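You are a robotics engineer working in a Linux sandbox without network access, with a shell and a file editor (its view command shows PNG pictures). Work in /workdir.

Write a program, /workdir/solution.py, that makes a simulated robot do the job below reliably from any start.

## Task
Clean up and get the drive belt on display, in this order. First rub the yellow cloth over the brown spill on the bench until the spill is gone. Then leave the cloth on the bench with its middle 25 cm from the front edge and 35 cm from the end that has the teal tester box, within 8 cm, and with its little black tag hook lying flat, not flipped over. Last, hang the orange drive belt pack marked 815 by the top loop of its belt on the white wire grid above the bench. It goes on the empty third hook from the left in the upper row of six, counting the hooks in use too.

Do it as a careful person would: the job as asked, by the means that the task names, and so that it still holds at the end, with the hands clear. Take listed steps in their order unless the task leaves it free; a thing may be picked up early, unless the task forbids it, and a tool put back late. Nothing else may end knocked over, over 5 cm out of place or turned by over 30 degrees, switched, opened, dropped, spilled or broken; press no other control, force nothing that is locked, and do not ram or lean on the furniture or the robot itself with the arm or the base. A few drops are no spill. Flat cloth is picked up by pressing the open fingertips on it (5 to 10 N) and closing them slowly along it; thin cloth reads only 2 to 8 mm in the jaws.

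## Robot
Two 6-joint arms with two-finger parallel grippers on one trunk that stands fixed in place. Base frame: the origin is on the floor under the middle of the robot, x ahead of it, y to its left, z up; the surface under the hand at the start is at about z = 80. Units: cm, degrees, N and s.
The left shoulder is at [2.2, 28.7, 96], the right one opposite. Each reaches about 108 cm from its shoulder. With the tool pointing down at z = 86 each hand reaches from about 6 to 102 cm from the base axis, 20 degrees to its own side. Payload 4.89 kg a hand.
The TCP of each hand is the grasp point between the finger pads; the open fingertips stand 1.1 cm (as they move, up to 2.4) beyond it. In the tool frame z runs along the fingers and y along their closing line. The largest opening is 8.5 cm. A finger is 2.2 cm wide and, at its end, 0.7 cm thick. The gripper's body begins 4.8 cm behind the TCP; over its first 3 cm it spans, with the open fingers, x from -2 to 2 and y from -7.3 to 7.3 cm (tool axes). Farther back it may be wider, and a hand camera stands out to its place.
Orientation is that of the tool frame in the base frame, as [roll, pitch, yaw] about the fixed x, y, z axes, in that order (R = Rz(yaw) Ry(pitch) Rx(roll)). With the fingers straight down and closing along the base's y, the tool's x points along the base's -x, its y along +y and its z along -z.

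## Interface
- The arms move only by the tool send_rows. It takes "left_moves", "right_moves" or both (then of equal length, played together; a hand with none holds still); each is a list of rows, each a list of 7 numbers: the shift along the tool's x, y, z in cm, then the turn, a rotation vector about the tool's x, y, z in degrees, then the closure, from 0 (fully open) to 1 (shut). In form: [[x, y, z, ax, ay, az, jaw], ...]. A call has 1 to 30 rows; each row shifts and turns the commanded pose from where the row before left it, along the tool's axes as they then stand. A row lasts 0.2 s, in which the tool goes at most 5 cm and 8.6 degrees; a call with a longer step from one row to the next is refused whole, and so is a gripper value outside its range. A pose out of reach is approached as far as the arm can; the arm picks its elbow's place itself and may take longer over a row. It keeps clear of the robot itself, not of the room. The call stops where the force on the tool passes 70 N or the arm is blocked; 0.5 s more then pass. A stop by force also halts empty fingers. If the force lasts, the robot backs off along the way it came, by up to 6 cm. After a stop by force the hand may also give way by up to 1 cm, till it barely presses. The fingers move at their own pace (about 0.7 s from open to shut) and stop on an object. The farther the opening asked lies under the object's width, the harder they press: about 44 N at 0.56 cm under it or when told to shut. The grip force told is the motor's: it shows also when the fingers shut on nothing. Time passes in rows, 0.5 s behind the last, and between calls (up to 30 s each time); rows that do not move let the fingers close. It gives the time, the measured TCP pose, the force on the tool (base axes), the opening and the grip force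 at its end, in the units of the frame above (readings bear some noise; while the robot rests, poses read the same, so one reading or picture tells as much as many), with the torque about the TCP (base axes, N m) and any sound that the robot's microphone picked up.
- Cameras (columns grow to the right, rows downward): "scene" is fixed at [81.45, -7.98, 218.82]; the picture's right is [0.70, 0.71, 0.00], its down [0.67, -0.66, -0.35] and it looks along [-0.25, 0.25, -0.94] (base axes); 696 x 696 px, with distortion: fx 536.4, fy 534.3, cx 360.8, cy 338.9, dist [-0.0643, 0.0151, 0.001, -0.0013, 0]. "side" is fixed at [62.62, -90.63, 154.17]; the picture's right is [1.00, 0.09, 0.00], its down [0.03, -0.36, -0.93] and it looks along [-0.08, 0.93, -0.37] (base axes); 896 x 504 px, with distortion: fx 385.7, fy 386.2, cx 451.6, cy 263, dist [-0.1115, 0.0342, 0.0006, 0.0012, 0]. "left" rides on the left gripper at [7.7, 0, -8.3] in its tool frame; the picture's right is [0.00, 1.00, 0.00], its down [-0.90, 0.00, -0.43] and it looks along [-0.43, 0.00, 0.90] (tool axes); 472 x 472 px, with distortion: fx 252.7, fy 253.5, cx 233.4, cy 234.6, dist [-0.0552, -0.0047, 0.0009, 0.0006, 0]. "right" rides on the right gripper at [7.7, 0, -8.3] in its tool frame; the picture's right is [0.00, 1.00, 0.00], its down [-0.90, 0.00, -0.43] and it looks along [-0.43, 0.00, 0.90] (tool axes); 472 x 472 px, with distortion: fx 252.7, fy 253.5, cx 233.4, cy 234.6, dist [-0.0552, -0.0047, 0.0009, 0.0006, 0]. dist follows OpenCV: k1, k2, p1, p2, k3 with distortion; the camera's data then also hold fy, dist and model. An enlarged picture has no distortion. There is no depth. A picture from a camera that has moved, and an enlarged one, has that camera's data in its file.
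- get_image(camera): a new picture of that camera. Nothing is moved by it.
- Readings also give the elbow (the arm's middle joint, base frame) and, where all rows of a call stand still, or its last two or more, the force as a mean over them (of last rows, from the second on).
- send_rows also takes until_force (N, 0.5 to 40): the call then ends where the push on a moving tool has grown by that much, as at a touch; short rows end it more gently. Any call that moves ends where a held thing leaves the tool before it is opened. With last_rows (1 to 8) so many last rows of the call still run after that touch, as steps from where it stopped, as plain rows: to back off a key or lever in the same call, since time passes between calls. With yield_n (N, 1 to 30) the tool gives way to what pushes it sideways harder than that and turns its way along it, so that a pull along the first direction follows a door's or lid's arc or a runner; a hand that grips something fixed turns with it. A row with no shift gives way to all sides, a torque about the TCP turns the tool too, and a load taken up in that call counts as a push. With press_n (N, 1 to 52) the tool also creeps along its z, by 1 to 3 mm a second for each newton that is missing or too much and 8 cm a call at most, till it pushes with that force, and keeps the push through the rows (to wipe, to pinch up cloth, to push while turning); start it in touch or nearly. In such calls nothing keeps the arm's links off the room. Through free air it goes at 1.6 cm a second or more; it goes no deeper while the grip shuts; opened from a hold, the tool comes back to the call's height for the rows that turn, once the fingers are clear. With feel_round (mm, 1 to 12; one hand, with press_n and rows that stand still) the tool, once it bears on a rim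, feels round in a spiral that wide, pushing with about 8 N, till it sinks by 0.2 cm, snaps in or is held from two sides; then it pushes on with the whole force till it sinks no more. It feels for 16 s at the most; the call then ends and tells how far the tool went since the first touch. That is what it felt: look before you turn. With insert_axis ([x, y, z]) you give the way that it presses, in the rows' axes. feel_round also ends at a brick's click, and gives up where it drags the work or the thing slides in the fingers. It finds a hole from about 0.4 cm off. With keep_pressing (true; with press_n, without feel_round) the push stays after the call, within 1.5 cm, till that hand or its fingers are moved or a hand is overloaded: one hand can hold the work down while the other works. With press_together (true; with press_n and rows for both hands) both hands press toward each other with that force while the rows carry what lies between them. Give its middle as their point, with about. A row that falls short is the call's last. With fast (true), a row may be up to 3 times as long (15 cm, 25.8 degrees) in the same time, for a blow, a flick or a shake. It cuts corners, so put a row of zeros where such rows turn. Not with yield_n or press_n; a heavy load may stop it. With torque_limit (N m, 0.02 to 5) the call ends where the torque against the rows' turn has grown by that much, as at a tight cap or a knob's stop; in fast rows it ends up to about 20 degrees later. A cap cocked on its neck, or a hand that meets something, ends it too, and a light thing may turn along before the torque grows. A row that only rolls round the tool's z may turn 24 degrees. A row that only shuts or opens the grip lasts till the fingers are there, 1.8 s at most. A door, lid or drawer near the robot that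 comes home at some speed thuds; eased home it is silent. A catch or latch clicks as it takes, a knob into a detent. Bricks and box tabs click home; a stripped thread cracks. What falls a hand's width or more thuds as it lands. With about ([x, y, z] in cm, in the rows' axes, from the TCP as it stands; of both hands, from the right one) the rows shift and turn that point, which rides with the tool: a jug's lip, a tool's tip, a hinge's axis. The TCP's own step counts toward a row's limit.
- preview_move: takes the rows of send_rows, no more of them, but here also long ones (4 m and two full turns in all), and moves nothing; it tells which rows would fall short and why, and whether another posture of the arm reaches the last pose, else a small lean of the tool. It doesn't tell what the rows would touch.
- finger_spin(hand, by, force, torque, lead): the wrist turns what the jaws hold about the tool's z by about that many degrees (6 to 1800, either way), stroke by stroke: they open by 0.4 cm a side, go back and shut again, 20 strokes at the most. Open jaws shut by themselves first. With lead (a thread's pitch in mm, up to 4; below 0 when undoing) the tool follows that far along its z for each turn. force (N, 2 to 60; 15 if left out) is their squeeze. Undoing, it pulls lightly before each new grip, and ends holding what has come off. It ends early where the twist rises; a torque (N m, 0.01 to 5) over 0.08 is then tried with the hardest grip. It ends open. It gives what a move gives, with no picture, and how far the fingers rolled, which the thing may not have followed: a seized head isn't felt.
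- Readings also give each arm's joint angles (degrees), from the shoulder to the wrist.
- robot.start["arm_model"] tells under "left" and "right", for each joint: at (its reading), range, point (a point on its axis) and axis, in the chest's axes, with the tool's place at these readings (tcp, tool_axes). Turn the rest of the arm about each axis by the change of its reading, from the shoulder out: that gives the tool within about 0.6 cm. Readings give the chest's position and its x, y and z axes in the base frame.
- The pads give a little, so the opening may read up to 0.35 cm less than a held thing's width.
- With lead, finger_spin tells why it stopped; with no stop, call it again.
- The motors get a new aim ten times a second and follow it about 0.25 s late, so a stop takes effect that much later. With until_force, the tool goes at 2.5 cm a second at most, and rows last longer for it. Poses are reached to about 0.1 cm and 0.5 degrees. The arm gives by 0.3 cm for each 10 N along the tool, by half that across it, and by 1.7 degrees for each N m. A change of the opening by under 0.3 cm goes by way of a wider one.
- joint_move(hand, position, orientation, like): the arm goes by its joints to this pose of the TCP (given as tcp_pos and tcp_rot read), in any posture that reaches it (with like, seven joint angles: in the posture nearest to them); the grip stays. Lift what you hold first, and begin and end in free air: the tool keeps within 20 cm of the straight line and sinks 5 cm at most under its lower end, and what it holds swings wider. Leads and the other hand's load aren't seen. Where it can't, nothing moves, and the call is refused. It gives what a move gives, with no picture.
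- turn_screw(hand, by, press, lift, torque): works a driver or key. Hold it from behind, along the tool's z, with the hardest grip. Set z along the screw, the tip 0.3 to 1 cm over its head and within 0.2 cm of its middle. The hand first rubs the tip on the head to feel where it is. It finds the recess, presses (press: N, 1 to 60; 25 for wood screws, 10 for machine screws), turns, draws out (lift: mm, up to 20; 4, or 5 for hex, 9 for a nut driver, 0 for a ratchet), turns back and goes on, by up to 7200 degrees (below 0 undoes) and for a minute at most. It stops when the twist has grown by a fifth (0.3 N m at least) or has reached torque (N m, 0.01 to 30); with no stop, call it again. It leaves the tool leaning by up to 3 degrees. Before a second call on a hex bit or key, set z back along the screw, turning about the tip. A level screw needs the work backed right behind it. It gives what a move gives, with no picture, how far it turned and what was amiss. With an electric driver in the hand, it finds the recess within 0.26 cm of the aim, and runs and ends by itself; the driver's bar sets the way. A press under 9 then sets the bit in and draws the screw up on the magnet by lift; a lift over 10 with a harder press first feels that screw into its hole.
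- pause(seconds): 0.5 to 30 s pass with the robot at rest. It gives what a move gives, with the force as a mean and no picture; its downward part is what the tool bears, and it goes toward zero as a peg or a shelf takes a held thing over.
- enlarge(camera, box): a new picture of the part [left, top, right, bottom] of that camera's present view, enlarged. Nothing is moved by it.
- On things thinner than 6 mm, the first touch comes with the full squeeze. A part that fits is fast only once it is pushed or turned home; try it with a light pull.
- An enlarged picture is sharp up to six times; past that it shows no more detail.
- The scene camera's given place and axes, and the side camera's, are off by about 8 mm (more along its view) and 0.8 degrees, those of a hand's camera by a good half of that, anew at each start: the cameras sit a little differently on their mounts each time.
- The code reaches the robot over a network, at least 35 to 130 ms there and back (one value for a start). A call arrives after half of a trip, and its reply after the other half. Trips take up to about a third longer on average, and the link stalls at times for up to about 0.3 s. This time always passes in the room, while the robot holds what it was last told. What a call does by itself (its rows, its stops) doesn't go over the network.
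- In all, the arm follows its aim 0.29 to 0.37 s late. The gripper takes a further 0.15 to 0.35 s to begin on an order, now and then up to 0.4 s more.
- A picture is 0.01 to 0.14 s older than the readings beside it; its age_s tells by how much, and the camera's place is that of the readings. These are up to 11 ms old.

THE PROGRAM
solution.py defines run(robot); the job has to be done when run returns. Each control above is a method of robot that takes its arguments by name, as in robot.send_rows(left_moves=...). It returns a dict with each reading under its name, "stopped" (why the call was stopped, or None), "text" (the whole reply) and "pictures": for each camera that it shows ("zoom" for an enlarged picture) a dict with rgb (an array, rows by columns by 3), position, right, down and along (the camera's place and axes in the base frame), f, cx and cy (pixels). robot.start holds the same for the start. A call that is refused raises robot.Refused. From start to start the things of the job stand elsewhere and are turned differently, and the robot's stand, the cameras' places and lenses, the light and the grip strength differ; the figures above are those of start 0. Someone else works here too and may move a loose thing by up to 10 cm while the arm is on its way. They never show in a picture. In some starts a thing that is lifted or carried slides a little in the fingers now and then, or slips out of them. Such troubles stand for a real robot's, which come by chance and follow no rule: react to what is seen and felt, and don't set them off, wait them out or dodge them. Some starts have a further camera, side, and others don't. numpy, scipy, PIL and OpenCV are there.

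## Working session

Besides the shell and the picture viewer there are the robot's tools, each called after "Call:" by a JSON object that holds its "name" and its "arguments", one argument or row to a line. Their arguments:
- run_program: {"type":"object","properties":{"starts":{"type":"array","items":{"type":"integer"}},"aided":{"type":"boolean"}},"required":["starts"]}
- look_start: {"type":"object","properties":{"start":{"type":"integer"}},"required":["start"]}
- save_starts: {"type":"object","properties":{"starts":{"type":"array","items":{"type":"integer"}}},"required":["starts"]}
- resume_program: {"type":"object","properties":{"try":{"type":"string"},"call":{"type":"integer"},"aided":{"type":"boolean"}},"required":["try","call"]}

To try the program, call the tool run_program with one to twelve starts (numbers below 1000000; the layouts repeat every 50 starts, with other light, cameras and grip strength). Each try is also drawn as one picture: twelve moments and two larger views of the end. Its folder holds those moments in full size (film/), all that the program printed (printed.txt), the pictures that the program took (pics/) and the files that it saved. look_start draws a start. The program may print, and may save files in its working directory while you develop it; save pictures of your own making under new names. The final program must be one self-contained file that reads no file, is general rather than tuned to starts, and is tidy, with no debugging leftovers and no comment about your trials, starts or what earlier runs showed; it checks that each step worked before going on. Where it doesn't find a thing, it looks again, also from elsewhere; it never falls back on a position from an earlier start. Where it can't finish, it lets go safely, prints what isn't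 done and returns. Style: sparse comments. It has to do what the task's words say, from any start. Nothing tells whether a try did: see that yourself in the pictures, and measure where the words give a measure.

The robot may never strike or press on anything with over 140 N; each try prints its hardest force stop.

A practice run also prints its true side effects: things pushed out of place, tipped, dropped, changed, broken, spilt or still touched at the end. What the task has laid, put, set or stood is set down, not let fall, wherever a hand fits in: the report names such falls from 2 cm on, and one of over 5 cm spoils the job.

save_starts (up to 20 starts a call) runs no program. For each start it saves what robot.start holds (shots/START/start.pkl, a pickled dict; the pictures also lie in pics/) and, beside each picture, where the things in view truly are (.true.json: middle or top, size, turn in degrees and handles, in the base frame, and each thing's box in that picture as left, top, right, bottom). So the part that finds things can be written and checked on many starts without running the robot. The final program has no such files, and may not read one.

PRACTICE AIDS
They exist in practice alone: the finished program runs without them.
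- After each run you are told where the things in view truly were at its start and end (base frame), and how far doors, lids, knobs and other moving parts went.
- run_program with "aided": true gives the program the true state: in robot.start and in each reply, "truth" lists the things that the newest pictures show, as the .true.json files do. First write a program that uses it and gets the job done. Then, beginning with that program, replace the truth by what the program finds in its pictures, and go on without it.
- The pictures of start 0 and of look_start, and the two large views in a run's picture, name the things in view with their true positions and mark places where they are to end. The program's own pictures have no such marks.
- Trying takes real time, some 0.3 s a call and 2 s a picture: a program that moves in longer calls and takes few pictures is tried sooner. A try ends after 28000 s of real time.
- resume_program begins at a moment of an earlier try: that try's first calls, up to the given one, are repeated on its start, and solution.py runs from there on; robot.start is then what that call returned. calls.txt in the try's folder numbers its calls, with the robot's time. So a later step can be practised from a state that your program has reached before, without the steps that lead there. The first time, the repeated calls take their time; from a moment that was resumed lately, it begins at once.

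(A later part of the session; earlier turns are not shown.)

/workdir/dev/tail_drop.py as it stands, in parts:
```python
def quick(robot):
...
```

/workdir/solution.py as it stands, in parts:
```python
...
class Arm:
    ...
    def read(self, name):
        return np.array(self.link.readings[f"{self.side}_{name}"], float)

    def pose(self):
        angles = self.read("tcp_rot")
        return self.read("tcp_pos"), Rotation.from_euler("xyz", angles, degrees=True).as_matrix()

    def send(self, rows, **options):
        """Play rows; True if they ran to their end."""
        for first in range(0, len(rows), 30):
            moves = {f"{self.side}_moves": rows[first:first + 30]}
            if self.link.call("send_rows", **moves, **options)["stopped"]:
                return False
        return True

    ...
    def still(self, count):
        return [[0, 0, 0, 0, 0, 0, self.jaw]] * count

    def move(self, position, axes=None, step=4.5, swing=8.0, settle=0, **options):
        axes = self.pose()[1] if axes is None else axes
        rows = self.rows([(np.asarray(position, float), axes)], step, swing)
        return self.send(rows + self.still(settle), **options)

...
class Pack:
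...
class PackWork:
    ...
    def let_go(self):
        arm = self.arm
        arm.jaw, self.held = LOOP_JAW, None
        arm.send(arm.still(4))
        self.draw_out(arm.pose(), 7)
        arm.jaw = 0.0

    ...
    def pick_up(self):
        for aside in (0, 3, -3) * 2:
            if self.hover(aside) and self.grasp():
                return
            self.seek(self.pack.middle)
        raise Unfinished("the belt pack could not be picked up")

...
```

Call:
{"name": "run_program", "arguments": {
  "starts": [0,1,2,3,4,5],
  "aided": true
}}

```text
start 0: the program ran to its end; ended at 190 s after 112 calls; force stops 0; side effects: none; picture: runs/020_start0/film.png
truly, at the start (base frame, cm): microfibre cloth middle [69.0, -11.0, 80.5]; bench top top [65.0, 15.0, 80.0], turned -180.0 degrees; 815 drive belt pack middle [63.9, 28.1, 81.1], turned -136.0 degrees; third upper bench hook top [98.0, 22.5, 143.0], turned -90.0 degrees
truly, at the end (base frame, cm): microfibre cloth middle [69.0, -11.0, 80.5]; bench top top [65.0, 15.0, 80.0], turned -180.0 degrees; 815 drive belt pack middle [90.7, 22.6, 133.6], turned -72.0 degrees; third upper bench hook top [98.0, 22.5, 143.0], turned -90.0 degrees; indicator bulb middle [65.0, -47.6, 83.2], turned -180.0 degrees; front brake pad pack middle [59.2, 45.7, 80.5], turned -87.0 degrees; indicator bulb middle [65.0, -51.1, 83.2], turned -180.0 degrees; blackened bulb middle [65.0, -54.6, 83.2], turned -180.0 degrees; bearing pack middle [58.4, 60.9, 80.6], turned -93.0 degrees; bulb rack middle [65.0, -53.0, 81.2], turned 180.0 degrees
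truly, parts that move: plugs drawer slides from 0 (shut) to 330 (open) mm: 0 at the start, 0 to 0 on the way, 0 at the end; tester power switch turns from -12 (shut) to 12 (open) degrees: -12 at the start, -12 to -12 on the way, -12 at the end; degreaser spray bottle trigger turns from 0 (shut) to 20 (open) degrees: -0 at the start, -0 to -0 on the way, -0 at the end
  cal [ 0.17  0.54  0.82 -0.09  0.21  0.43] 79.96 678
  cal [-0.06  0.34  0.41  0.01  0.1  -0.06] 79.98 817
  [61] hover 0 -> (False, array([63.97, 28.03, 81.08]), array([   0.  ,   -0.01, -135.67]), np.float64(0.99))
  [76] seek -> (array([54.7 , 28.  , 81.08]), array([   0.  ,   -0.  , -135.43]), np.float64(0.979))
  [81] hover 3 -> (True, array([54.76, 27.95, 81.08]), array([   0.  ,   -0.01, -135.46]), np.float64(0.993))
  [90] grasp -> (True, array(2.07), array(44.3))
DROP at [ 78.07  22.5  132.26] tilt 65
TRUE [([90.7, 22.6, 133.6], -72.0, 78)]
the belt pack was not found

start 1: the program ran to its end; ended at 463 s after 243 calls; force stops 0; side effects: belt pack was dropped, not set down; picture: runs/020_start1/film.png
truly, at the start (base frame, cm): microfibre cloth middle [74.0, -11.0, 80.5]; bench top top [70.0, 15.0, 80.0], turned -180.0 degrees; 815 drive belt pack middle [63.7, 24.3, 81.1], turned 62.0 degrees; third upper bench hook top [103.0, 22.5, 143.0], turned -90.0 degrees
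truly, at the end (base frame, cm): microfibre cloth middle [74.0, -11.0, 80.5]; bench top top [70.0, 15.0, 80.0], turned -180.0 degrees; 815 drive belt pack middle [96.2, 16.4, 83.8], turned -86.0 degrees; third upper bench hook top [103.0, 22.5, 143.0], turned -90.0 degrees; front brake pad pack middle [64.2, 45.7, 80.5], turned -87.0 degrees; indicator bulb middle [70.0, -47.6, 83.2], turned -180.0 degrees; indicator bulb middle [70.0, -51.1, 83.2], turned -180.0 degrees; blackened bulb middle [70.0, -54.6, 83.2], turned -180.0 degrees
truly, parts that move: tester power switch turns from -12 (shut) to 12 (open) degrees: -12 at the start, -12 to -12 on the way, -12 at the end; test button slides from 0 (shut) to 4 (open) mm: -0 at the start, -0 to -0 on the way, -0 at the end; plugs drawer slides from 0 (shut) to 330 (open) mm: 0 at the start, 0 to 0 on the way, 0 at the end; brakes drawer slides from 0 (shut) to 330 (open) mm: 0 at the start, 0 to 0 on the way, 0 at the end
64(0.951))
  [72] grasp -> (True, array(2.09), array(23.9))
DROP at [ 70.58  22.5  128.87] tilt 59
    ! 88.0 left [83.03, 22.44, 132.21] F [-0.6, -0.5, 0.2] gap 0.01  ['heard: thud']
TRUE [([74.6, 20.4, 83.8], -72.0, 15)]
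  [115] seek -> (array([74.73, 20.29, 84.04]), array([ 15.04, -16.97, -70.49]), np.float64(0.966))
  [122] hover 0 -> (True, array([74.72, 20.3 , 83.85]), array([  9.27, -12.28, -71.15]), np.float64(0.994))
  [130] grasp -> (True, array(2.08), array(24.6))
DROP at [ 58.08  22.5  125.48] tilt 53
    ! 143.2 left [82.8, 22.45, 132.43] F [1.3, 0.4, 0.5] gap 0.01  ['heard: thud']
TRUE [([68.8, 24.4, 81.1], -92.0, 0)]
  [171] seek -> (array([68.89, 24.33, 81.07]), array([ -0.  ,   0.  , -92.04]), np.float64(0.965))
  [177] hover 0 -> (True, array([68.95, 24.37, 81.07]), array([  0.  ,  -0.  , -92.01]), np.float64(0.99))
  [186] grasp -> (True, array(2.1), array(24.9))
DROP at [ 50.25  22.46 110.38] tilt 28
    ! 198.7 left [83.25, 22.55, 132.08] F [0.4, 0.5, 0.1] gap 0.0  ['heard: thud']
TRUE [([62.7, 22.7, 81.1], -90.0, 0)]
  [225] seek -> (array([62.72, 22.53, 81.07]), array([  0.  ,  -0.  , -90.27]), np.float64(0.971))
  [232] hover 0 -> (True, array([62.79, 22.61, 81.07]), array([  0.  ,  -0.  , -90.22]), np.float64(0.99))
  [240] grasp -> (True, array(2.11), array(24.3))
    ! 250.5 left [52.29, 22.58, 124.02] F [-1.4, 0.9, -0.1] gap 0.0 stopped in row 11 (left hand): the held thing left the tool; the commanded pose is now the ['heard: thud']
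TRUE [([61.5, 22.7, 81.1], -104.0, 0)]
  [276] seek -> (array([61.58, 22.56, 81.07]), array([  -0.  ,    0.  , -104.32]), np.float64(0.951))
  [282] hover 0 -> (True, array([61.63, 22.63, 81.07]), array([   0.  ,   -0.  , -104.16]), np.float64(0.988))
  [291] grasp -> (True, array(2.09), array(24.8))
TRUE [([61.1, 22.8, 81.1], -104.0, 0)]
  [314] seek -> (array([61.13, 22.65, 81.07]), array([  -0.  ,    0.  , -103.86]), np.float64(0.961))
  [321] hover 0 -> (False, array([61.22, 22.69, 81.07]), array([   0.  ,   -0.  , -103.78]), np.float64(0.988))
  [336] seek -> (array([64.77, 27.77, 81.07]), array([  -0.  ,    0.  , -104.59]), np.float64(0.958))
  [342] hover 3 -> (True, array([64.87, 27.79, 81.07]), array([   0. ,   -0. , -104.5]), np.float64(0.989))
  [351] grasp -> (True, array(2.07), array(25.))
DROP at [ 83.07  22.5  132.26] tilt 65
    ! 364.7 left [82.74, 22.71, 132.49] F [-0.1, -0.2, -0.1] gap 0.01  ['heard: thud, thud']
TRUE [([96.2, 16.4, 83.8], -86.0, 167)]
the belt pack was not found

start 2: the program ran to its end; ended at 288 s after 158 calls; force stops 0; side effects: none; picture: runs/020_start2/film.png
truly, at the start (base frame, cm): microfibre cloth middle [69.0, -11.0, 80.5]; bench top top [65.0, 15.0, 80.0], turned -180.0 degrees; 815 drive belt pack middle [59.9, 28.0, 81.1], turned -1.0 degrees; third upper bench hook top [98.0, 22.5, 143.0], turned -90.0 degrees
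truly, at the end (base frame, cm): microfibre cloth middle [69.0, -11.0, 80.5]; bench top top [65.0, 15.0, 80.0], turned -180.0 degrees; 815 drive belt pack middle [91.1, 22.5, 133.5], turned -104.0 degrees; third upper bench hook top [98.0, 22.5, 143.0], turned -90.0 degrees; front brake pad pack middle [56.7, 45.7, 80.5], turned -87.0 degrees; indicator bulb middle [65.0, -47.6, 83.2], turned -180.0 degrees; indicator bulb middle [65.0, -51.1, 83.2], turned -180.0 degrees; blackened bulb middle [65.0, -54.6, 83.2], turned -180.0 degrees; bearing pack middle [55.9, 60.9, 80.6], turned -93.0 degrees; bulb rack middle [65.0, -53.0, 81.2], turned 180.0 degrees
truly, parts that move: plugs drawer slides from 0 (shut) to 330 (open) mm: 0 at the start, 0 to 0 on the way, 0 at the end; sundries drawer slides from 0 (shut) to 330 (open) mm: 0 at the start, 0 to 0 on the way, 0 at the end; tester power switch turns from -12 (shut) to 12 (open) degrees: -12 at the start, -12 to -12 on the way, -12 at the end; test button slides from 0 (shut) to 4 (open) mm: -0 at the start, -0 to -0 on the way, -0 at the end; degreaser spray bottle trigger turns from 0 (shut) to 20 (open) degrees: -0 at the start, -0 to -0 on the way, -0 at the end
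  cal [ 0.2  -0.26 -0.06  0.08 -0.05 -0.23] 79.95 679
  cal [ 0.12  0.18  0.76 -0.19  0.26  0.12] 79.93 996
  [60] hover 0 -> (True, array([59.88, 28.07, 81.03]), array([ 0.  ,  0.  , -1.08]), np.float64(0.991))
  [68] grasp -> (True, array(2.08), array(20.6))
DROP at [ 46.44  22.48 120.43] tilt 44
    ! 82.8 left [77.91, 22.38, 132.31] F [-0.1, -0.3, -0.5] gap 0.01  ['heard: thud']
TRUE [([57.8, 22.2, 81.1], -116.0, 0)]
  [110] seek -> (array([57.78, 22.13, 81.03]), array([   0.  ,   -0.  , -115.87]), np.float64(0.975))
  [117] hover 0 -> (True, array([57.9 , 22.11, 81.03]), array([   0.  ,    0.  , -115.86]), np.float64(0.991))
  [125] grasp -> (True, array(2.11), array(21.))
DROP at [ 62.45  22.5  128.02] tilt 58
    ! 137.5 left [78.04, 22.71, 132.3] F [0.8, -0.9, -0.3] gap 0.0  ['heard: thud']
TRUE [([44.6, 22.2, 81.1], -81.0, 0)]
  [171] seek -> (array([44.59, 22.12, 81.03]), array([  0.  ,  -0.  , -81.02]), np.float64(0.953))
  [178] hover 0 -> (True, array([44.73, 22.2 , 81.03]), array([  0.  ,  -0.  , -80.99]), np.float64(0.993))
  [186] grasp -> (True, array(2.09), array(20.5))
DROP at [ 78.07  22.5  132.26] tilt 65
TRUE [([91.1, 22.5, 133.5], -104.0, 80)]
the belt pack was not found

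start 3: the program ran to its end; ended at 456 s after 238 calls; force stops 0; side effects: belt pack was dropped, not set down; picture: runs/020_start3/film.png
truly, at the start (base frame, cm): microfibre cloth middle [64.0, -16.0, 80.5]; bench top top [60.0, 10.0, 80.0], turned -180.0 degrees; 815 drive belt pack middle [59.3, 21.1, 81.1], turned -176.0 degrees; third upper bench hook top [93.0, 17.5, 143.0], turned -90.0 degrees; front brake pad pack middle [91.9, 32.7, 136.3], turned -88.0 degrees; rear brake pad pack middle [91.9, 32.7, 106.3], turned -87.0 degrees; hand grip pack middle [94.0, -27.5, 133.7], turned -90.0 degrees; front brake pad pack middle [48.8, 40.7, 80.5], turned -87.0 degrees
truly, at the end (base frame, cm): microfibre cloth middle [64.0, -16.0, 80.5]; bench top top [60.0, 10.0, 80.0], turned -180.0 degrees; 815 drive belt pack middle [87.2, 17.5, 105.4], turned -79.0 degrees; third upper bench hook top [93.0, 17.5, 143.0], turned -90.0 degrees; front brake pad pack middle [48.8, 40.7, 80.5], turned -87.0 degrees; indicator bulb middle [60.0, -52.6, 83.2], turned -180.0 degrees; bearing pack middle [48.0, 55.9, 80.6], turned -93.0 degrees; indicator bulb middle [60.0, -56.1, 83.2], turned -180.0 degrees; blackened bulb middle [60.0, -59.6, 83.2], turned -180.0 degrees; bulb rack middle [60.0, -58.0, 81.2], turned 180.0 degrees
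truly, parts that move: plugs drawer slides from 0 (shut) to 330 (open) mm: 0 at the start, 0 to 0 on the way, 0 at the end; brakes drawer slides from 0 (shut) to 330 (open) mm: 0 at the start, 0 to 0 on the way, 0 at the end; sundries drawer slides from 0 (shut) to 330 (open) mm: 0 at the start, 0 to 0 on the way, 0 at the end; tester power switch turns from -12 (shut) to 12 (open) degrees: -12 at the start, -12 to -12 on the way, -12 at the end; test button slides from 0 (shut) to 4 (open) mm: -0 at the start, -0 to -0 on the way, -0 at the end; degreaser spray bottle trigger turns from 0 (shut) to 20 (open) degrees: -0 at the start, -0 to -0 on the way, -0 at the end
  cal [ 0.06  0.65  0.63 -0.23 -0.73  0.09] 79.96 592
  cal [ 0.28  0.26  0.25  0.36  0.02 -0.08] 79.95 831
  [61] hover 0 -> (True, array([59.28, 21.12, 81.05]), array([   0.  ,    0.  , -175.68]), np.float64(0.996))
  [69] grasp -> (True, array(2.07), array(43.4))
DROP at [ 39.6   17.47 103.71] tilt 17
TRUE [([48.0, 16.8, 81.1], -93.0, 0)]
  [117] seek -> (array([47.89, 16.84, 81.05]), array([  0.  ,   0.  , -92.94]), np.float64(0.968))
  [123] hover 0 -> (True, array([48.02, 16.94, 81.05]), array([  0.  ,  -0.  , -92.93]), np.float64(0.988))
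  [132] grasp -> (True, array(2.08), array(43.9))
DROP at [ 60.58  17.5  128.87] tilt 59
    ! 143.5 left [73.27, 17.59, 132.15] F [0.0, -0.5, -0.9] gap 0.0  ['heard: thud']
TRUE [([74.3, 15.9, 83.8], -94.0, 13)]
  [171] seek -> (array([74.43, 15.89, 83.38]), array([-10.31,   9.44, -93.43]), np.float64(0.971))
  [180] hover 0 -> (True, array([74.34, 15.98, 83.73]), array([-10.36,   9.62, -93.36]), np.float64(0.996))
  [188] grasp -> (True, array(2.07), array(43.5))
DROP at [ 51.21  17.5  126.33] tilt 55
    ! 201.8 left [72.88, 17.48, 132.16] F [0.5, -0.8, 0.4] gap 0.0  ['heard: thud']
TRUE [([61.2, 17.2, 83.7], -88.0, 14)]
  [228] seek -> (array([61.19, 17.24, 83.71]), array([ 13.27, -10.45, -87.46]), np.float64(0.986))
  [234] hover 0 -> (True, array([61.3 , 17.28, 83.65]), array([ 11.21, -10.78, -87.7 ]), np.float64(0.994))
  [244] grasp -> (True, array(2.08), array(43.7))
DROP at [ 60.58  17.5  128.87] tilt 59
    ! 256.4 left [73.04, 17.67, 132.16] F [0.1, -0.2, 1.0] gap 0.01  ['heard: thud']
TRUE [([63.0, 14.0, 84.0], -88.0, 16)]
  [283] seek -> (array([62.11, 14.01, 83.8 ]), array([ 13.14, -12.49, -87.41]), np.float64(0.984))
  [290] hover 0 -> (True, array([61.73, 14.04, 83.63]), array([ 11.28, -10.91, -87.63]), np.float64(0.992))
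  [299] grasp -> (True, array(2.09), array(43.9))
DROP at [ 57.45  17.5  128.02] tilt 58
    ! 311.9 left [73.34, 17.5, 132.15] F [0.6, -0.1, -0.3] gap 0.0  ['heard: thud']
TRUE [([63.0, 22.2, 83.9], -88.0, 15)]
  [338] seek -> (array([62.13, 22.26, 83.83]), array([ 14.83, -11.95, -87.27]), np.float64(0.973))
  [345] hover 0 -> (True, array([62.06, 22.31, 83.68]), array([ 11.38, -10.75, -87.32]), np.float64(0.995))
  [354] grasp -> (True, array(2.07), array(43.4))
DROP at [ 66.82  17.5  130.57] tilt 62
    ! 368.7 left [73.09, 17.13, 132.23] F [-1.1, -0.5, 0.9] gap 0.02  ['heard: thud']
TRUE [([87.2, 17.5, 105.4], -79.0, 90)]
the belt pack was not found

start 4: the program ran to its end; ended at 160 s after 99 calls; force stops 0; side effects: none; picture: runs/020_start4/film.png
truly, at the start (base frame, cm): microfibre cloth middle [69.0, -11.0, 80.5]; bench top top [65.0, 15.0, 80.0], turned -180.0 degrees; 815 drive belt pack middle [57.1, 21.4, 81.1], turned -101.0 degrees; third upper bench hook top [98.0, 22.5, 143.0], turned -90.0 degrees
truly, at the end (base frame, cm): microfibre cloth middle [69.0, -11.0, 80.5]; bench top top [65.0, 15.0, 80.0], turned -180.0 degrees; 815 drive belt pack middle [91.3, 22.4, 133.5], turned -80.0 degrees; third upper bench hook top [98.0, 22.5, 143.0], turned -90.0 degrees; front brake pad pack middle [54.3, 45.7, 80.5], turned -87.0 degrees; indicator bulb middle [65.0, -47.6, 83.2], turned -180.0 degrees; indicator bulb middle [65.0, -51.1, 83.2], turned -180.0 degrees; blackened bulb middle [65.0, -54.6, 83.2], turned -180.0 degrees; bearing pack middle [53.5, 60.9, 80.6], turned -93.0 degrees; bulb rack middle [65.0, -53.0, 81.2], turned 180.0 degrees
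truly, parts that move: plugs drawer slides from 0 (shut) to 330 (open) mm: 0 at the start, 0 to 0 on the way, 0 at the end; brakes drawer slides from 0 (shut) to 330 (open) mm: 0 at the start, 0 to 0 on the way, 0 at the end; sundries drawer slides from 0 (shut) to 330 (open) mm: 0 at the start, 0 to 0 on the way, 0 at the end; tester power switch turns from -12 (shut) to 12 (open) degrees: -12 at the start, -12 to -12 on the way, -12 at the end; test button slides from 0 (shut) to 4 (open) mm: -0 at the start, -0 to -0 on the way, -0 at the end; degreaser spray bottle trigger turns from 0 (shut) to 20 (open) degrees: -0 at the start, -0 to -0 on the way, -0 at the end
  cal [ 0.5   0.21 -0.06 -0.18  0.15 -0.17] 79.97 705
  cal [ 0.26 -0.17 -0.65 -0.26  0.15 -0.3 ] 79.95 888
  [57] hover 0 -> (True, array([57.19, 21.45, 81.05]), array([   0. ,   -0. , -101.4]), np.float64(0.992))
  [64] grasp -> (True, array(2.07), array(26.6))
DROP at [ 78.07  22.5  132.26] tilt 65
TRUE [([91.3, 22.4, 133.5], -80.0, 81)]
the belt pack was not found

start 5: the program ran to its end; ended at 432 s after 246 calls; force stops 0; side effects: belt pack was dropped, not set down; picture: runs/020_start5/film.png
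truly, at the start (base frame, cm): microfibre cloth middle [69.0, -11.0, 80.5]; bench top top [65.0, 15.0, 80.0], turned -180.0 degrees; 815 drive belt pack middle [57.1, 22.0, 81.1], turned -123.0 degrees; third upper bench hook top [98.0, 22.5, 143.0], turned -90.0 degrees
truly, at the end (base frame, cm): microfibre cloth middle [69.0, -11.0, 80.5]; bench top top [65.0, 15.0, 80.0], turned -180.0 degrees; 815 drive belt pack middle [54.3, 21.8, 81.1], turned -91.0 degrees; third upper bench hook top [98.0, 22.5, 143.0], turned -90.0 degrees; front brake pad pack middle [54.3, 45.7, 80.5], turned -87.0 degrees; indicator bulb middle [65.0, -47.6, 83.2], turned -180.0 degrees; indicator bulb middle [65.0, -51.1, 83.2], turned -180.0 degrees; blackened bulb middle [65.0, -54.6, 83.2], turned -180.0 degrees; bearing pack middle [53.5, 60.9, 80.6], turned -93.0 degrees; bulb rack middle [65.0, -53.0, 81.2], turned 180.0 degrees
truly, parts that move: plugs drawer slides from 0 (shut) to 330 (open) mm: 0 at the start, 0 to 0 on the way, 0 at the end; brakes drawer slides from 0 (shut) to 330 (open) mm: 0 at the start, 0 to 0 on the way, 0 at the end; sundries drawer slides from 0 (shut) to 330 (open) mm: 0 at the start, 0 to 0 on the way, 0 at the end; tester power switch turns from -12 (shut) to 12 (open) degrees: -12 at the start, -12 to -12 on the way, -12 at the end; test button slides from 0 (shut) to 4 (open) mm: -0 at the start, -0 to -0 on the way, -0 at the end; degreaser spray bottle trigger turns from 0 (shut) to 20 (open) degrees: -0 at the start, -0 to -0 on the way, -0 at the end
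 22.85, 81.05]), array([   0.  ,   -0.  , -117.69]), np.float64(0.991))
  [178] grasp -> (True, array(2.07), array(22.8))
    ! 179.6 left [47.98, 26.47, 93.39] F [-0.1, 0.0, -0.1] gap 0.02 stopped in row 5 (left hand): the held thing left the tool; the commanded pose is now the  
TRUE [([54.6, 22.8, 81.1], -118.0, 0)]
  [201] seek -> (array([54.54, 22.87, 81.05]), array([  -0.  ,    0.  , -118.41]), np.float64(0.963))
  [207] hover 0 -> (True, array([54.69, 22.89, 81.05]), array([   0.  ,   -0.  , -118.56]), np.float64(0.99))
  [216] grasp -> (True, array(2.08), array(22.8))
DROP at [ 43.95  22.68 100.21] tilt 11
    ! 228.3 left [78.14, 22.22, 132.36] F [0.5, 0.7, 0.4] gap 0.0  ['heard: thud']
TRUE [([51.8, 22.7, 81.1], -87.0, 0)]
  [261] seek -> (array([51.75, 22.72, 81.05]), array([ -0.  ,   0.  , -86.72]), np.float64(0.952))
  [268] hover 0 -> (True, array([51.9 , 22.76, 81.05]), array([  0.  ,  -0.  , -86.64]), np.float64(0.99))
  [276] grasp -> (True, array(2.07), array(23.2))
    ! 278.4 left [44.16, 22.44, 93.52] F [-0.5, -0.8, 0.1] gap 0.0 stopped in row 5 (left hand): the held thing left the tool; the commanded pose is now the  
TRUE [([51.8, 23.1, 81.1], -86.0, 0)]
  [300] seek -> (array([51.78, 23.11, 81.05]), array([ -0.  ,   0.  , -86.64]), np.float64(0.962))
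  [306] hover 0 -> (True, array([51.93, 23.19, 81.05]), array([  0.  ,  -0.  , -86.58]), np.float64(0.99))
  [314] grasp -> (True, array(2.09), array(22.9))
DROP at [43.22 22.5  93.45] tilt 0
TRUE [([51.5, 22.9, 81.1], -88.0, 0)]
  [340] seek -> (array([51.47, 22.95, 81.05]), array([ -0.  ,   0.  , -87.68]), np.float64(0.962))
  [346] hover 0 -> (True, array([51.6 , 23.03, 81.05]), array([  0.  ,  -0.  , -87.73]), np.float64(0.99))
  [354] grasp -> (True, array(2.08), array(22.8))
    ! 356.2 left [43.93, 22.72, 93.21] F [-0.6, 0.3, 0.1] gap 0.02 stopped in row 5 (left hand): the held thing left the tool; the commanded pose is now the  
TRUE [([51.7, 22.9, 81.1], -88.0, 0)]
  [378] seek -> (array([51.64, 22.95, 81.05]), array([ -0.  ,   0.  , -87.83]), np.float64(0.962))
  [384] hover 0 -> (True, array([51.75, 23.01, 81.05]), array([  0.  ,  -0.  , -87.83]), np.float64(0.99))
  [393] grasp -> (True, array(2.08), array(22.8))
DROP at [ 53.08  22.5  125.48] tilt 53
    ! 404.9 left [78.19, 22.67, 132.3] F [1.0, -0.2, 0.5] gap 0.01  ['heard: thud, thud']
TRUE [([54.3, 21.8, 81.1], -91.0, 0)]
  [432] seek -> (array([54.21, 21.93, 81.05]), array([ -0.  ,  -0.  , -90.94]), np.float64(0.977))
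```

```bash
cd /workdir; grep -v "hover\|cal \|seek" runs/020_start5/printed.txt | cut -c1-150; for r in 0 1 2 3 4; do ls runs/020_start$r/film | tail -1; done; python3 - <<'E'
import cv2,glob,numpy as np
ims=[]
for r in (0,2,3,1):
    im=cv2.imread(sorted(glob.glob(f'/workdir/runs/020_start{r}/film/*.png'))[-1]); print(im.shape)
    ims.append(cv2.resize(im[60:380,280:600],(640,640),interpolation=cv2.INTER_CUBIC))
cv2.imwrite('/workdir/out/o.png',np.vstack([np.hstack(ims[:2]),np.hstack(ims[2:])]))
E
```

```text
  [67] grasp -> (True, array(2.09), array(23.))
TRUE [([56.0, 23.1, 81.1], -123.0, 0)]
  [105] grasp -> (True, array(2.12), array(22.5))
DROP at [45.84 24.48 93.51] tilt 0
TRUE [([54.7, 22.7, 81.1], -117.0, 0)]
    ! 144.3 left [47.68, 26.75, 83.73] F [1.2, 0.0, 0.0] gap 3.64 stopped in row 7 (left hand): the force on the tool changed by as much as was asked;
  [150] grasp -> (False, array(3.64), array(0.2))
  [178] grasp -> (True, array(2.07), array(22.8))
    ! 179.6 left [47.98, 26.47, 93.39] F [-0.1, 0.0, -0.1] gap 0.02 stopped in row 5 (left hand): the held thing left the tool; the commanded pose is 
TRUE [([54.6, 22.8, 81.1], -118.0, 0)]
  [216] grasp -> (True, array(2.08), array(22.8))
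DROP at [ 43.95  22.68 100.21] tilt 11
    ! 228.3 left [78.14, 22.22, 132.36] F [0.5, 0.7, 0.4] gap 0.0  ['heard: thud']
TRUE [([51.8, 22.7, 81.1], -87.0, 0)]
  [276] grasp -> (True, array(2.07), array(23.2))
    ! 278.4 left [44.16, 22.44, 93.52] F [-0.5, -0.8, 0.1] gap 0.0 stopped in row 5 (left hand): the held thing left the tool; the commanded pose is n
TRUE [([51.8, 23.1, 81.1], -86.0, 0)]
  [314] grasp -> (True, array(2.09), array(22.9))
DROP at [43.22 22.5  93.45] tilt 0
TRUE [([51.5, 22.9, 81.1], -88.0, 0)]
  [354] grasp -> (True, array(2.08), array(22.8))
    ! 356.2 left [43.93, 22.72, 93.21] F [-0.6, 0.3, 0.1] gap 0.02 stopped in row 5 (left hand): the held thing left the tool; the commanded pose is n
TRUE [([51.7, 22.9, 81.1], -88.0, 0)]
  [393] grasp -> (True, array(2.08), array(22.8))
DROP at [ 53.08  22.5  125.48] tilt 53
    ! 404.9 left [78.19, 22.67, 132.3] F [1.0, -0.2, 0.5] gap 0.01  ['heard: thud, thud']
TRUE [([54.3, 21.8, 81.1], -91.0, 0)]
11_190s.png
11_463s.png
11_288s.png
11_456s.png
11_160s.png
(400, 640, 3)
(400, 640, 3)
(400, 640, 3)
(400, 640, 3)
```

View /workdir/out/o.png

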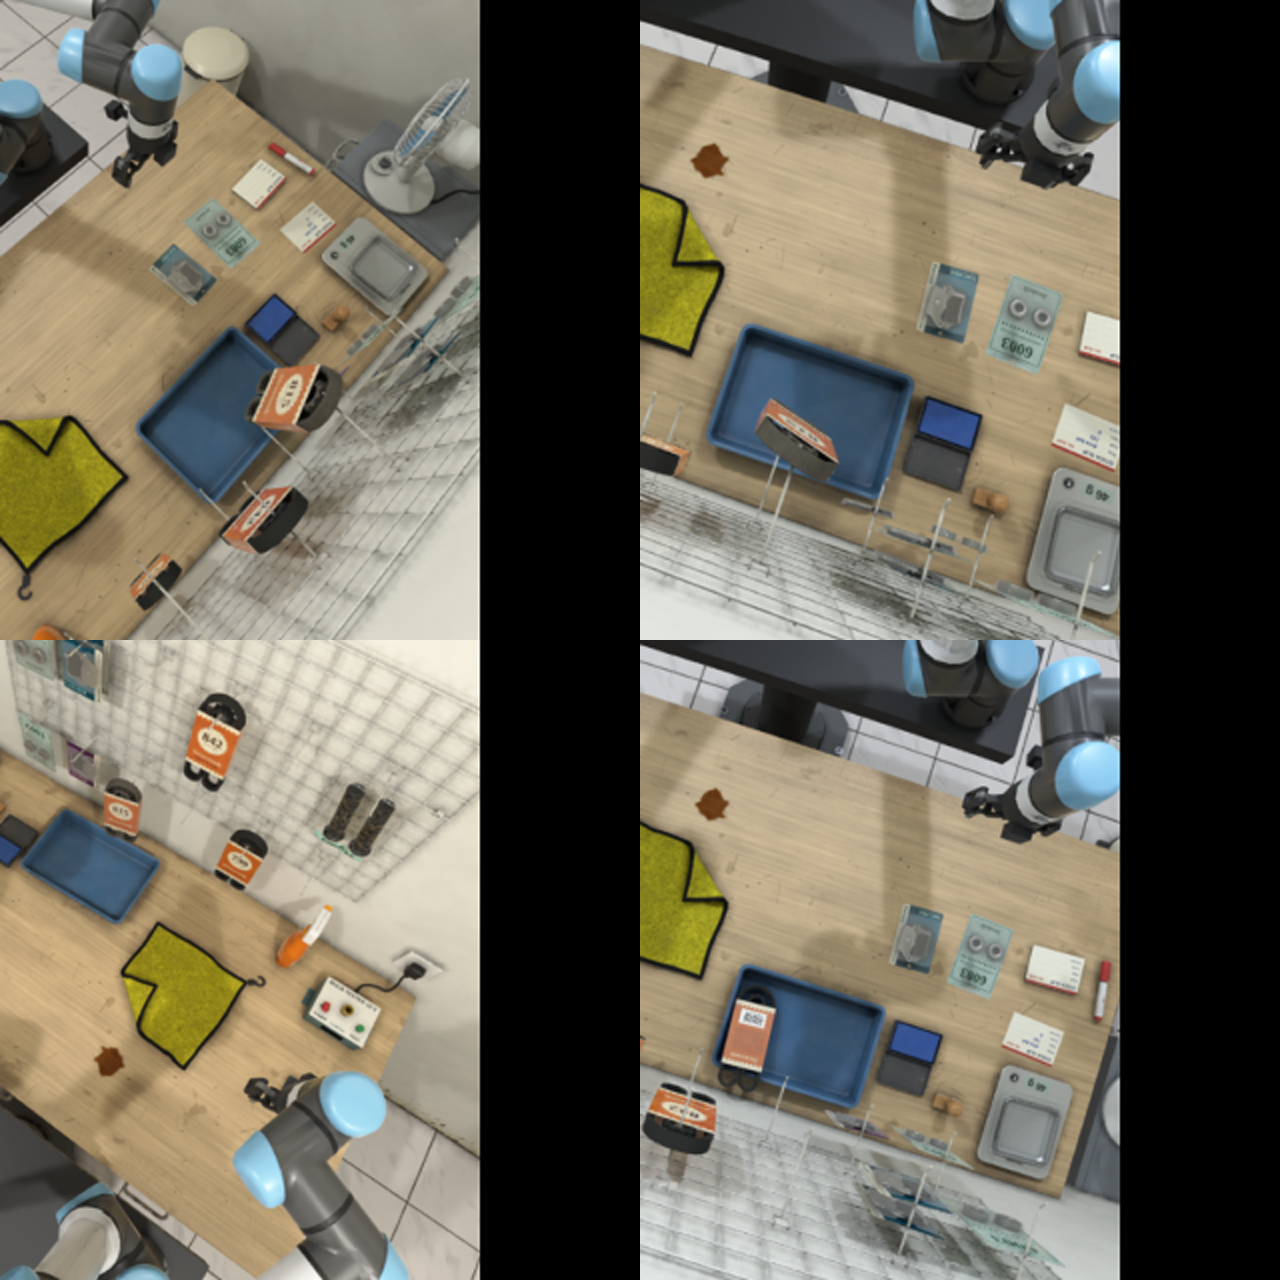

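```bash
cd /workdir; sed -n 1,22p runs/020_start5/printed.txt | cut -c1-200; sed -n 1,12p runs/020_start1/printed.txt | cut -c1-200
cat > dev/tail_lift.py <<'E'

def run(robot):
    W,rng=quick(robot); L=W.arm
    def tilt():
        t=[t for t in robot.get_image(camera='left')['truth'] if '815' in t['name']]
        return (t[0]['centre'],t[0].get('tilt')) if t else None
    for k in range(12):
        W.pick_up()
        step=(2.5,0.6)[k%2]; p=L.pose()[0]; f0=L.read('ft_force'); m0=L.read('moment')
        ok=L.move(p+11*Z,step=step); L.send(L.still(3))
        print('LIFT',step,ok,'at',p,'F0',f0,m0,'gap',L.read('finger_gap'),L.read('ft_force'),L.read('moment'),tilt())
        if L.read('finger_gap')>0.4:
            L.move(p+2*Z,step=1.5); L.move(p-0.5*Z,step=0.5,until_force=4)
        W.let_go(); W.pack=Pack(W.pack.middle,W.pack.axes)
E
sed -n '1,/^drop=/p' dev/tail_drop.py | head -n -1 > dev/quick.py
(cat src/*.py dev/log.py | grep -v "^_spy(PackWork,'hover'\|^_spy(PackWork,'grasp'"; cat dev/quick.py dev/tail_lift.py) > solution.py; python3 -c "import solution"
```

```text
  cal [ 0.15  0.39  0.12 -0.22  0.2  -0.17] 80.0 632
  cal [-0.24  0.31  0.4   0.24 -0.42 -0.01] 79.95 936
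  [59] hover 0 -> (True, array([57.19, 22.03, 81.05]), array([   0.  ,   -0.  , -123.05]), np.float64(0.989))
  [67] grasp -> (True, array(2.09), array(23.))
TRUE [([56.0, 23.1, 81.1], -123.0, 0)]
  [90] seek -> (array([55.99, 23.13, 81.05]), array([  -0.  ,    0.  , -123.28]), np.float64(0.963))
  [96] hover 0 -> (True, array([56.09, 23.09, 81.05]), array([   0.  ,    0.  , -123.42]), np.float64(0.989))
  [105] grasp -> (True, array(2.12), array(22.5))
DROP at [45.84 24.48 93.51] tilt 0
TRUE [([54.7, 22.7, 81.1], -117.0, 0)]
  [132] seek -> (array([54.64, 22.7 , 81.05]), array([  -0.  ,    0.  , -117.28]), np.float64(0.959))
  [139] hover 0 -> (True, array([54.74, 22.73, 81.05]), array([   0.  ,   -0.  , -117.26]), np.float64(0.991))
    ! 144.3 left [47.68, 26.75, 83.73] F [1.2, 0.0, 0.0] gap 3.64 stopped in row 7 (left hand): the force on the tool changed by as much as was asked; the c 
  [150] grasp -> (False, array(3.64), array(0.2))
  [163] seek -> (array([54.58, 22.87, 81.05]), array([  -0.  ,    0.  , -117.58]), np.float64(0.964))
  [169] hover 3 -> (True, array([54.68, 22.85, 81.05]), array([   0.  ,   -0.  , -117.69]), np.float64(0.991))
  [178] grasp -> (True, array(2.07), array(22.8))
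    ! 179.6 left [47.98, 26.47, 93.39] F [-0.1, 0.0, -0.1] gap 0.02 stopped in row 5 (left hand): the held thing left the tool; the commanded pose is now the  
TRUE [([54.6, 22.8, 81.1], -118.0, 0)]
  [201] seek -> (array([54.54, 22.87, 81.05]), array([  -0.  ,    0.  , -118.41]), np.float64(0.963))
  [207] hover 0 -> (True, array([54.69, 22.89, 81.05]), array([   0.  ,   -0.  , -118.56]), np.float64(0.99))
  [216] grasp -> (True, array(2.08), array(22.8))
  cal [-0.56  0.38 -1.21 -0.65  0.4  -0.06] 79.95 803
  cal [ 0.48  0.42 -0.15  0.13 -0.4   0.09] 79.97 925
  [63] hover 0 -> (True, array([63.65, 24.23, 81.07]), array([ 0. ,  0. , 61.6]), np.float64(0.951))
  [72] grasp -> (True, array(2.09), array(23.9))
DROP at [ 70.58  22.5  128.87] tilt 59
    ! 88.0 left [83.03, 22.44, 132.21] F [-0.6, -0.5, 0.2] gap 0.01  ['heard: thud']
TRUE [([74.6, 20.4, 83.8], -72.0, 15)]
  [115] seek -> (array([74.73, 20.29, 84.04]), array([ 15.04, -16.97, -70.49]), np.float64(0.966))
  [122] hover 0 -> (True, array([74.72, 20.3 , 83.85]), array([  9.27, -12.28, -71.15]), np.float64(0.994))
  [130] grasp -> (True, array(2.08), array(24.6))
DROP at [ 58.08  22.5  125.48] tilt 53
    ! 143.2 left [82.8, 22.45, 132.43] F [1.3, 0.4, 0.5] gap 0.01  ['heard: thud']
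```

Call:
{"name": "run_program", "arguments": {
  "starts": [5,63],
  "aided": true
}}

```text
start 5: the program ran to its end; ended at 403 s after 214 calls; force stops 0; side effects: none; picture: runs/021_start5/film.png
truly, at the start (base frame, cm): microfibre cloth middle [69.0, -11.0, 80.5]; bench top top [65.0, 15.0, 80.0], turned -180.0 degrees; 815 drive belt pack middle [57.1, 22.0, 81.1], turned -123.0 degrees; third upper bench hook top [98.0, 22.5, 143.0], turned -90.0 degrees
truly, at the end (base frame, cm): microfibre cloth middle [69.0, -11.0, 80.5]; bench top top [65.0, 15.0, 80.0], turned -180.0 degrees; 815 drive belt pack middle [57.8, 22.4, 81.1], turned -125.0 degrees; third upper bench hook top [98.0, 22.5, 143.0], turned -90.0 degrees; front brake pad pack middle [54.3, 45.7, 80.5], turned -87.0 degrees; plugs drawer middle [44.3, 15.0, 67.9], slid to 0.0 (shut 0.0, open 33.0); stock tray middle [82.6, 27.0, 82.2], turned -179.0 degrees; bearing pack middle [53.5, 60.9, 80.6], turned -93.0 degrees; ink pad middle [80.1, 52.0, 80.8], turned -90.0 degrees; indicator bulb middle [65.0, -47.6, 83.2], turned -180.0 degrees; indicator bulb middle [65.0, -51.1, 83.2], turned -180.0 degrees; blackened bulb middle [65.0, -54.6, 83.2], turned -180.0 degrees; bulb rack middle [65.0, -53.0, 81.2], turned 180.0 degrees; brakes drawer middle [44.3, 63.1, 67.9], slid to 0.0 (shut 0.0, open 33.0)
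truly, parts that move: plugs drawer slides from 0 (shut) to 330 (open) mm: 0 at the start, 0 to 0 on the way, 0 at the end; brakes drawer slides from 0 (shut) to 330 (open) mm: 0 at the start, 0 to 0 on the way, 0 at the end; sundries drawer slides from 0 (shut) to 330 (open) mm: 0 at the start, 0 to 0 on the way, 0 at the end; tester power switch turns from -12 (shut) to 12 (open) degrees: -12 at the start, -12 to -12 on the way, -12 at the end; test button slides from 0 (shut) to 4 (open) mm: -0 at the start, -0 to -0 on the way, -0 at the end; degreaser spray bottle trigger turns from 0 (shut) to 20 (open) degrees: -0 at the start, -0 to -0 on the way, -0 at the end
 6 (left hand): the force on the tool changed by as much as was asked; the c 
LIFT 2.5 True at [51.19 26.1  82.6 ] F0 [ 0.8 -0.4 -0.3] [-0.03 -0.07  0.01] gap 2.08 [ 0.8  0.6 -1.7] [ 0.04  0.12 -0.03] ([57.9, 21.7, 91.9], 0)
    ! 192.6 left [51.28, 26.05, 82.59] F [-0.1, -0.8, 0.3] gap 2.08 stopped in row 5 (left hand): the force on the tool changed by as much as was asked; the c 
LIFT 0.6 True at [51.49 26.08 82.52] F0 [-1.8  0.1  0. ] [ 0.08 -0.01 -0.05] gap 2.07 [ 0.1  0.5 -1.5] [ 0.04  0.1  -0.02] ([57.8, 21.6, 92.1], 0)
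    ! 223.6 left [51.54, 26.0, 82.54] F [0.7, 0.5, 0.1] gap 2.07 stopped in row 5 (left hand): the force on the tool changed by as much as was asked; the c 
LIFT 2.5 True at [51.7  25.97 82.54] F0 [ 0.5  0.8 -0.6] [ 0.08 -0.05 -0.04] gap 2.08 [ 0.6 -0.3 -1.2] [0.02 0.06 0.01] ([58.0, 21.5, 92.1], 0)
    ! 251.9 left [51.85, 25.93, 82.55] F [-0.3, 0.3, -0.2] gap 2.08 stopped in row 6 (left hand): the force on the tool changed by as much as was asked; the c 
    ! 276.6 left [52.01, 25.84, 92.83] F [0.3, 0.3, 0.8] gap 0.0 stopped in row 19 (left hand): the held thing left the tool; the commanded pose is now the 
LIFT 0.6 False at [52.02 25.83 82.62] F0 [-0.5  0.4 -0.2] [-0.02 -0.07 -0.03] gap 0.0 [-0.4 -0.2  0.6] [-0.02  0.01  0.01] ([57.4, 22.4, 81.1], 0)
LIFT 2.5 True at [51.03 26.89 82.52] F0 [0.3 0.4 0.9] [-0.03 -0.03 -0.01] gap 2.1 [ 1.  -0.4 -1. ] [ 0.04  0.06 -0.01] ([57.5, 22.5, 92.1], 0)
    ! 306.2 left [51.12, 26.84, 82.53] F [-0.1, 0.2, 1.8] gap 2.1 stopped in row 6 (left hand): the force on the tool changed by as much as was asked; the c 
LIFT 0.6 True at [51.13 26.88 82.56] F0 [0.6 0.4 0.9] [-0.06 -0.02 -0.04] gap 2.06 [-0.2  0.2 -0.5] [ 0.08  0.1  -0.01] ([57.5, 22.5, 92.1], 0)
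    ! 337.9 left [51.13, 26.9, 82.55] F [1.7, 0.5, 0.0] gap 2.06 stopped in row 5 (left hand): the force on the tool changed by as much as was asked; the c 
LIFT 2.5 True at [51.31 26.94 82.59] F0 [0.3 0.  0.6] [ 0.   -0.08 -0.06] gap 2.07 [-0.2  0.2 -1.5] [0.05 0.11 0.  ] ([57.5, 22.3, 92.0], 0)
    ! 366.5 left [51.28, 26.87, 82.57] F [-1.0, 0.5, -1.7] gap 2.07 stopped in row 6 (left hand): the force on the tool changed by as much as was asked; the c 
LIFT 0.6 True at [51.48 26.92 82.65] F0 [0.2 1.  0.3] [-0.06  0.05 -0.01] gap 2.08 [-1.1  0.7 -0.6] [0.06 0.12 0.02] ([57.9, 22.4, 91.7], 3)
    ! 396.5 left [51.49, 26.95, 84.63] F [0.7, 0.5, -0.5] gap 0.01 stopped in row 2 (left hand): the held thing left the tool; the commanded pose is now the

start 63: the program ran to its end; ended at 388 s after 219 calls; force stops 0; side effects: none; picture: runs/021_start63/film.png
truly, at the start (base frame, cm): microfibre cloth middle [64.0, -11.0, 80.5]; bench top top [60.0, 15.0, 80.0], turned -180.0 degrees; 815 drive belt pack middle [53.2, 21.5, 81.1], turned -125.0 degrees; third upper bench hook top [93.0, 22.5, 143.0], turned -90.0 degrees; front brake pad pack middle [91.9, 37.7, 136.3], turned -88.0 degrees; hand grip pack middle [94.0, -22.5, 133.7], turned -90.0 degrees; indicator bulb middle [60.0, -47.6, 83.2], turned -180.0 degrees; rear brake pad pack middle [91.9, 37.7, 106.3], turned -87.0 degrees
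truly, at the end (base frame, cm): microfibre cloth middle [64.0, -11.0, 80.5]; bench top top [60.0, 15.0, 80.0], turned -180.0 degrees; 815 drive belt pack middle [53.2, 26.3, 81.1], turned -129.0 degrees; third upper bench hook top [93.0, 22.5, 143.0], turned -90.0 degrees; front brake pad pack middle [49.5, 45.7, 80.5], turned -87.0 degrees; bearing pack middle [48.7, 60.9, 80.6], turned -93.0 degrees; stock tray middle [77.8, 27.0, 82.2], turned -179.0 degrees; ink pad middle [75.3, 52.0, 80.8], turned -90.0 degrees; indicator bulb middle [60.0, -47.6, 83.2], turned -180.0 degrees; indicator bulb middle [60.0, -51.1, 83.2], turned -180.0 degrees; blackened bulb middle [60.0, -54.6, 83.2], turned -180.0 degrees; bulb rack middle [60.0, -53.0, 81.2], turned 180.0 degrees
truly, parts that move: tester power switch turns from -12 (shut) to 12 (open) degrees: -12 at the start, -12 to -12 on the way, -12 at the end; test button slides from 0 (shut) to 4 (open) mm: -0 at the start, -0 to -0 on the way, -0 at the end; degreaser spray bottle trigger turns from 0 (shut) to 20 (open) degrees: -0 at the start, -0 to -0 on the way, -0 at the end
 row 5 (left hand): the force on the tool changed by as much as was asked; the c 
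    ! 192.4 left [45.85, 30.95, 93.54] F [0.4, -0.7, 0.2] gap 0.01 stopped in row 1 (left hand): the held thing left the tool; the commanded pose is now the  
LIFT 2.5 True at [45.88 30.98 82.59] F0 [ 0.6 -0.5 -0.3] [-0.06  0.07 -0.02] gap 0.01 [ 0.4 -0.7  0.2] [0.   0.01 0.01] ([52.0, 27.3, 81.1], 0)
LIFT 0.6 True at [45.84 31.88 82.4 ] F0 [0.3 0.2 0.9] [ 0.04 -0.04  0.03] gap 2.06 [ 0.  -0.2 -0.7] [0.11 0.12 0.03] ([52.1, 27.0, 92.0], 1)
    ! 220.3 left [45.89, 32.01, 84.62] F [0.1, 0.1, 0.8] gap 0.0 stopped in row 1 (left hand): the force on the tool changed by as much as was asked; the c 
LIFT 2.5 True at [46.58 32.47 82.64] F0 [ 0.6 -0.2  0.5] [ 0.    0.01 -0.01] gap 2.06 [-0.3  0.3 -1.2] [0.08 0.09 0.01] ([52.8, 27.5, 92.0], 1)
    ! 247.7 left [46.51, 32.43, 82.61] F [0.6, -0.9, 0.5] gap 2.06 stopped in row 6 (left hand): the force on the tool changed by as much as was asked; the c 
LIFT 0.6 True at [46.65 32.25 82.57] F0 [-0.7 -0.1  0. ] [ 0.01 -0.07  0.  ] gap 2.08 [ 0.1  0.3 -1.8] [0.06 0.09 0.  ] ([52.8, 27.3, 91.9], 1)
    ! 276.9 left [46.55, 32.33, 82.55] F [0.6, 0.0, -0.3] gap 2.08 stopped in row 5 (left hand): the force on the tool changed by as much as was asked; the c 
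LIFT 2.5 True at [46.71 32.12 82.49] F0 [ 0.7 -0.7 -0.5] [ 0.03 -0.06 -0.01] gap 2.06 [-0.3 -0.3 -1. ] [ 0.06  0.06 -0.01] ([52.8, 27.3, 92.1], 1)
    ! 304.2 left [46.77, 31.96, 82.51] F [0.3, 0.6, 0.5] gap 2.06 stopped in row 5 (left hand): the force on the tool changed by as much as was asked; the c 
    ! 327.4 left [46.89, 31.62, 87.44] F [0.2, 0.3, 0.0] gap 0.0 stopped in row 11 (left hand): the held thing left the tool; the commanded pose is now the 
LIFT 0.6 False at [46.99 31.74 82.52] F0 [1.5 0.  0.4] [-0.04 -0.01  0.01] gap 0.0 [ 0.2 -0.4  0.3] [-0.01  0.    0.01] ([53.2, 26.7, 81.1], 0)
    ! 351.1 left [47.28, 31.3, 93.55] F [0.8, -0.7, 0.3] gap 0.0 stopped in row 1 (left hand): the held thing left the tool; the commanded pose is now the  
LIFT 2.5 True at [47.26 31.31 82.53] F0 [ 0.5 -0.2  0.1] [ 0.04 -0.06  0.01] gap 0.0 [ 0.8 -0.7  0.3] [-0.01 -0.01 -0.02] ([53.2, 26.4, 81.1], 0)
LIFT 0.6 True at [47.28 31.25 82.52] F0 [ 0.4 -1.6 -0.3] [-0.09  0.05  0.02] gap 2.07 [ 0.  -0.2 -2.3] [0.08 0.11 0.  ] ([53.3, 26.2, 92.1], 1)
    ! 381.6 left [47.19, 31.22, 82.5] F [0.3, 0.4, -0.1] gap 2.07 stopped in row 6 (left hand): the force on the tool changed by as much as was asked; the c
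```

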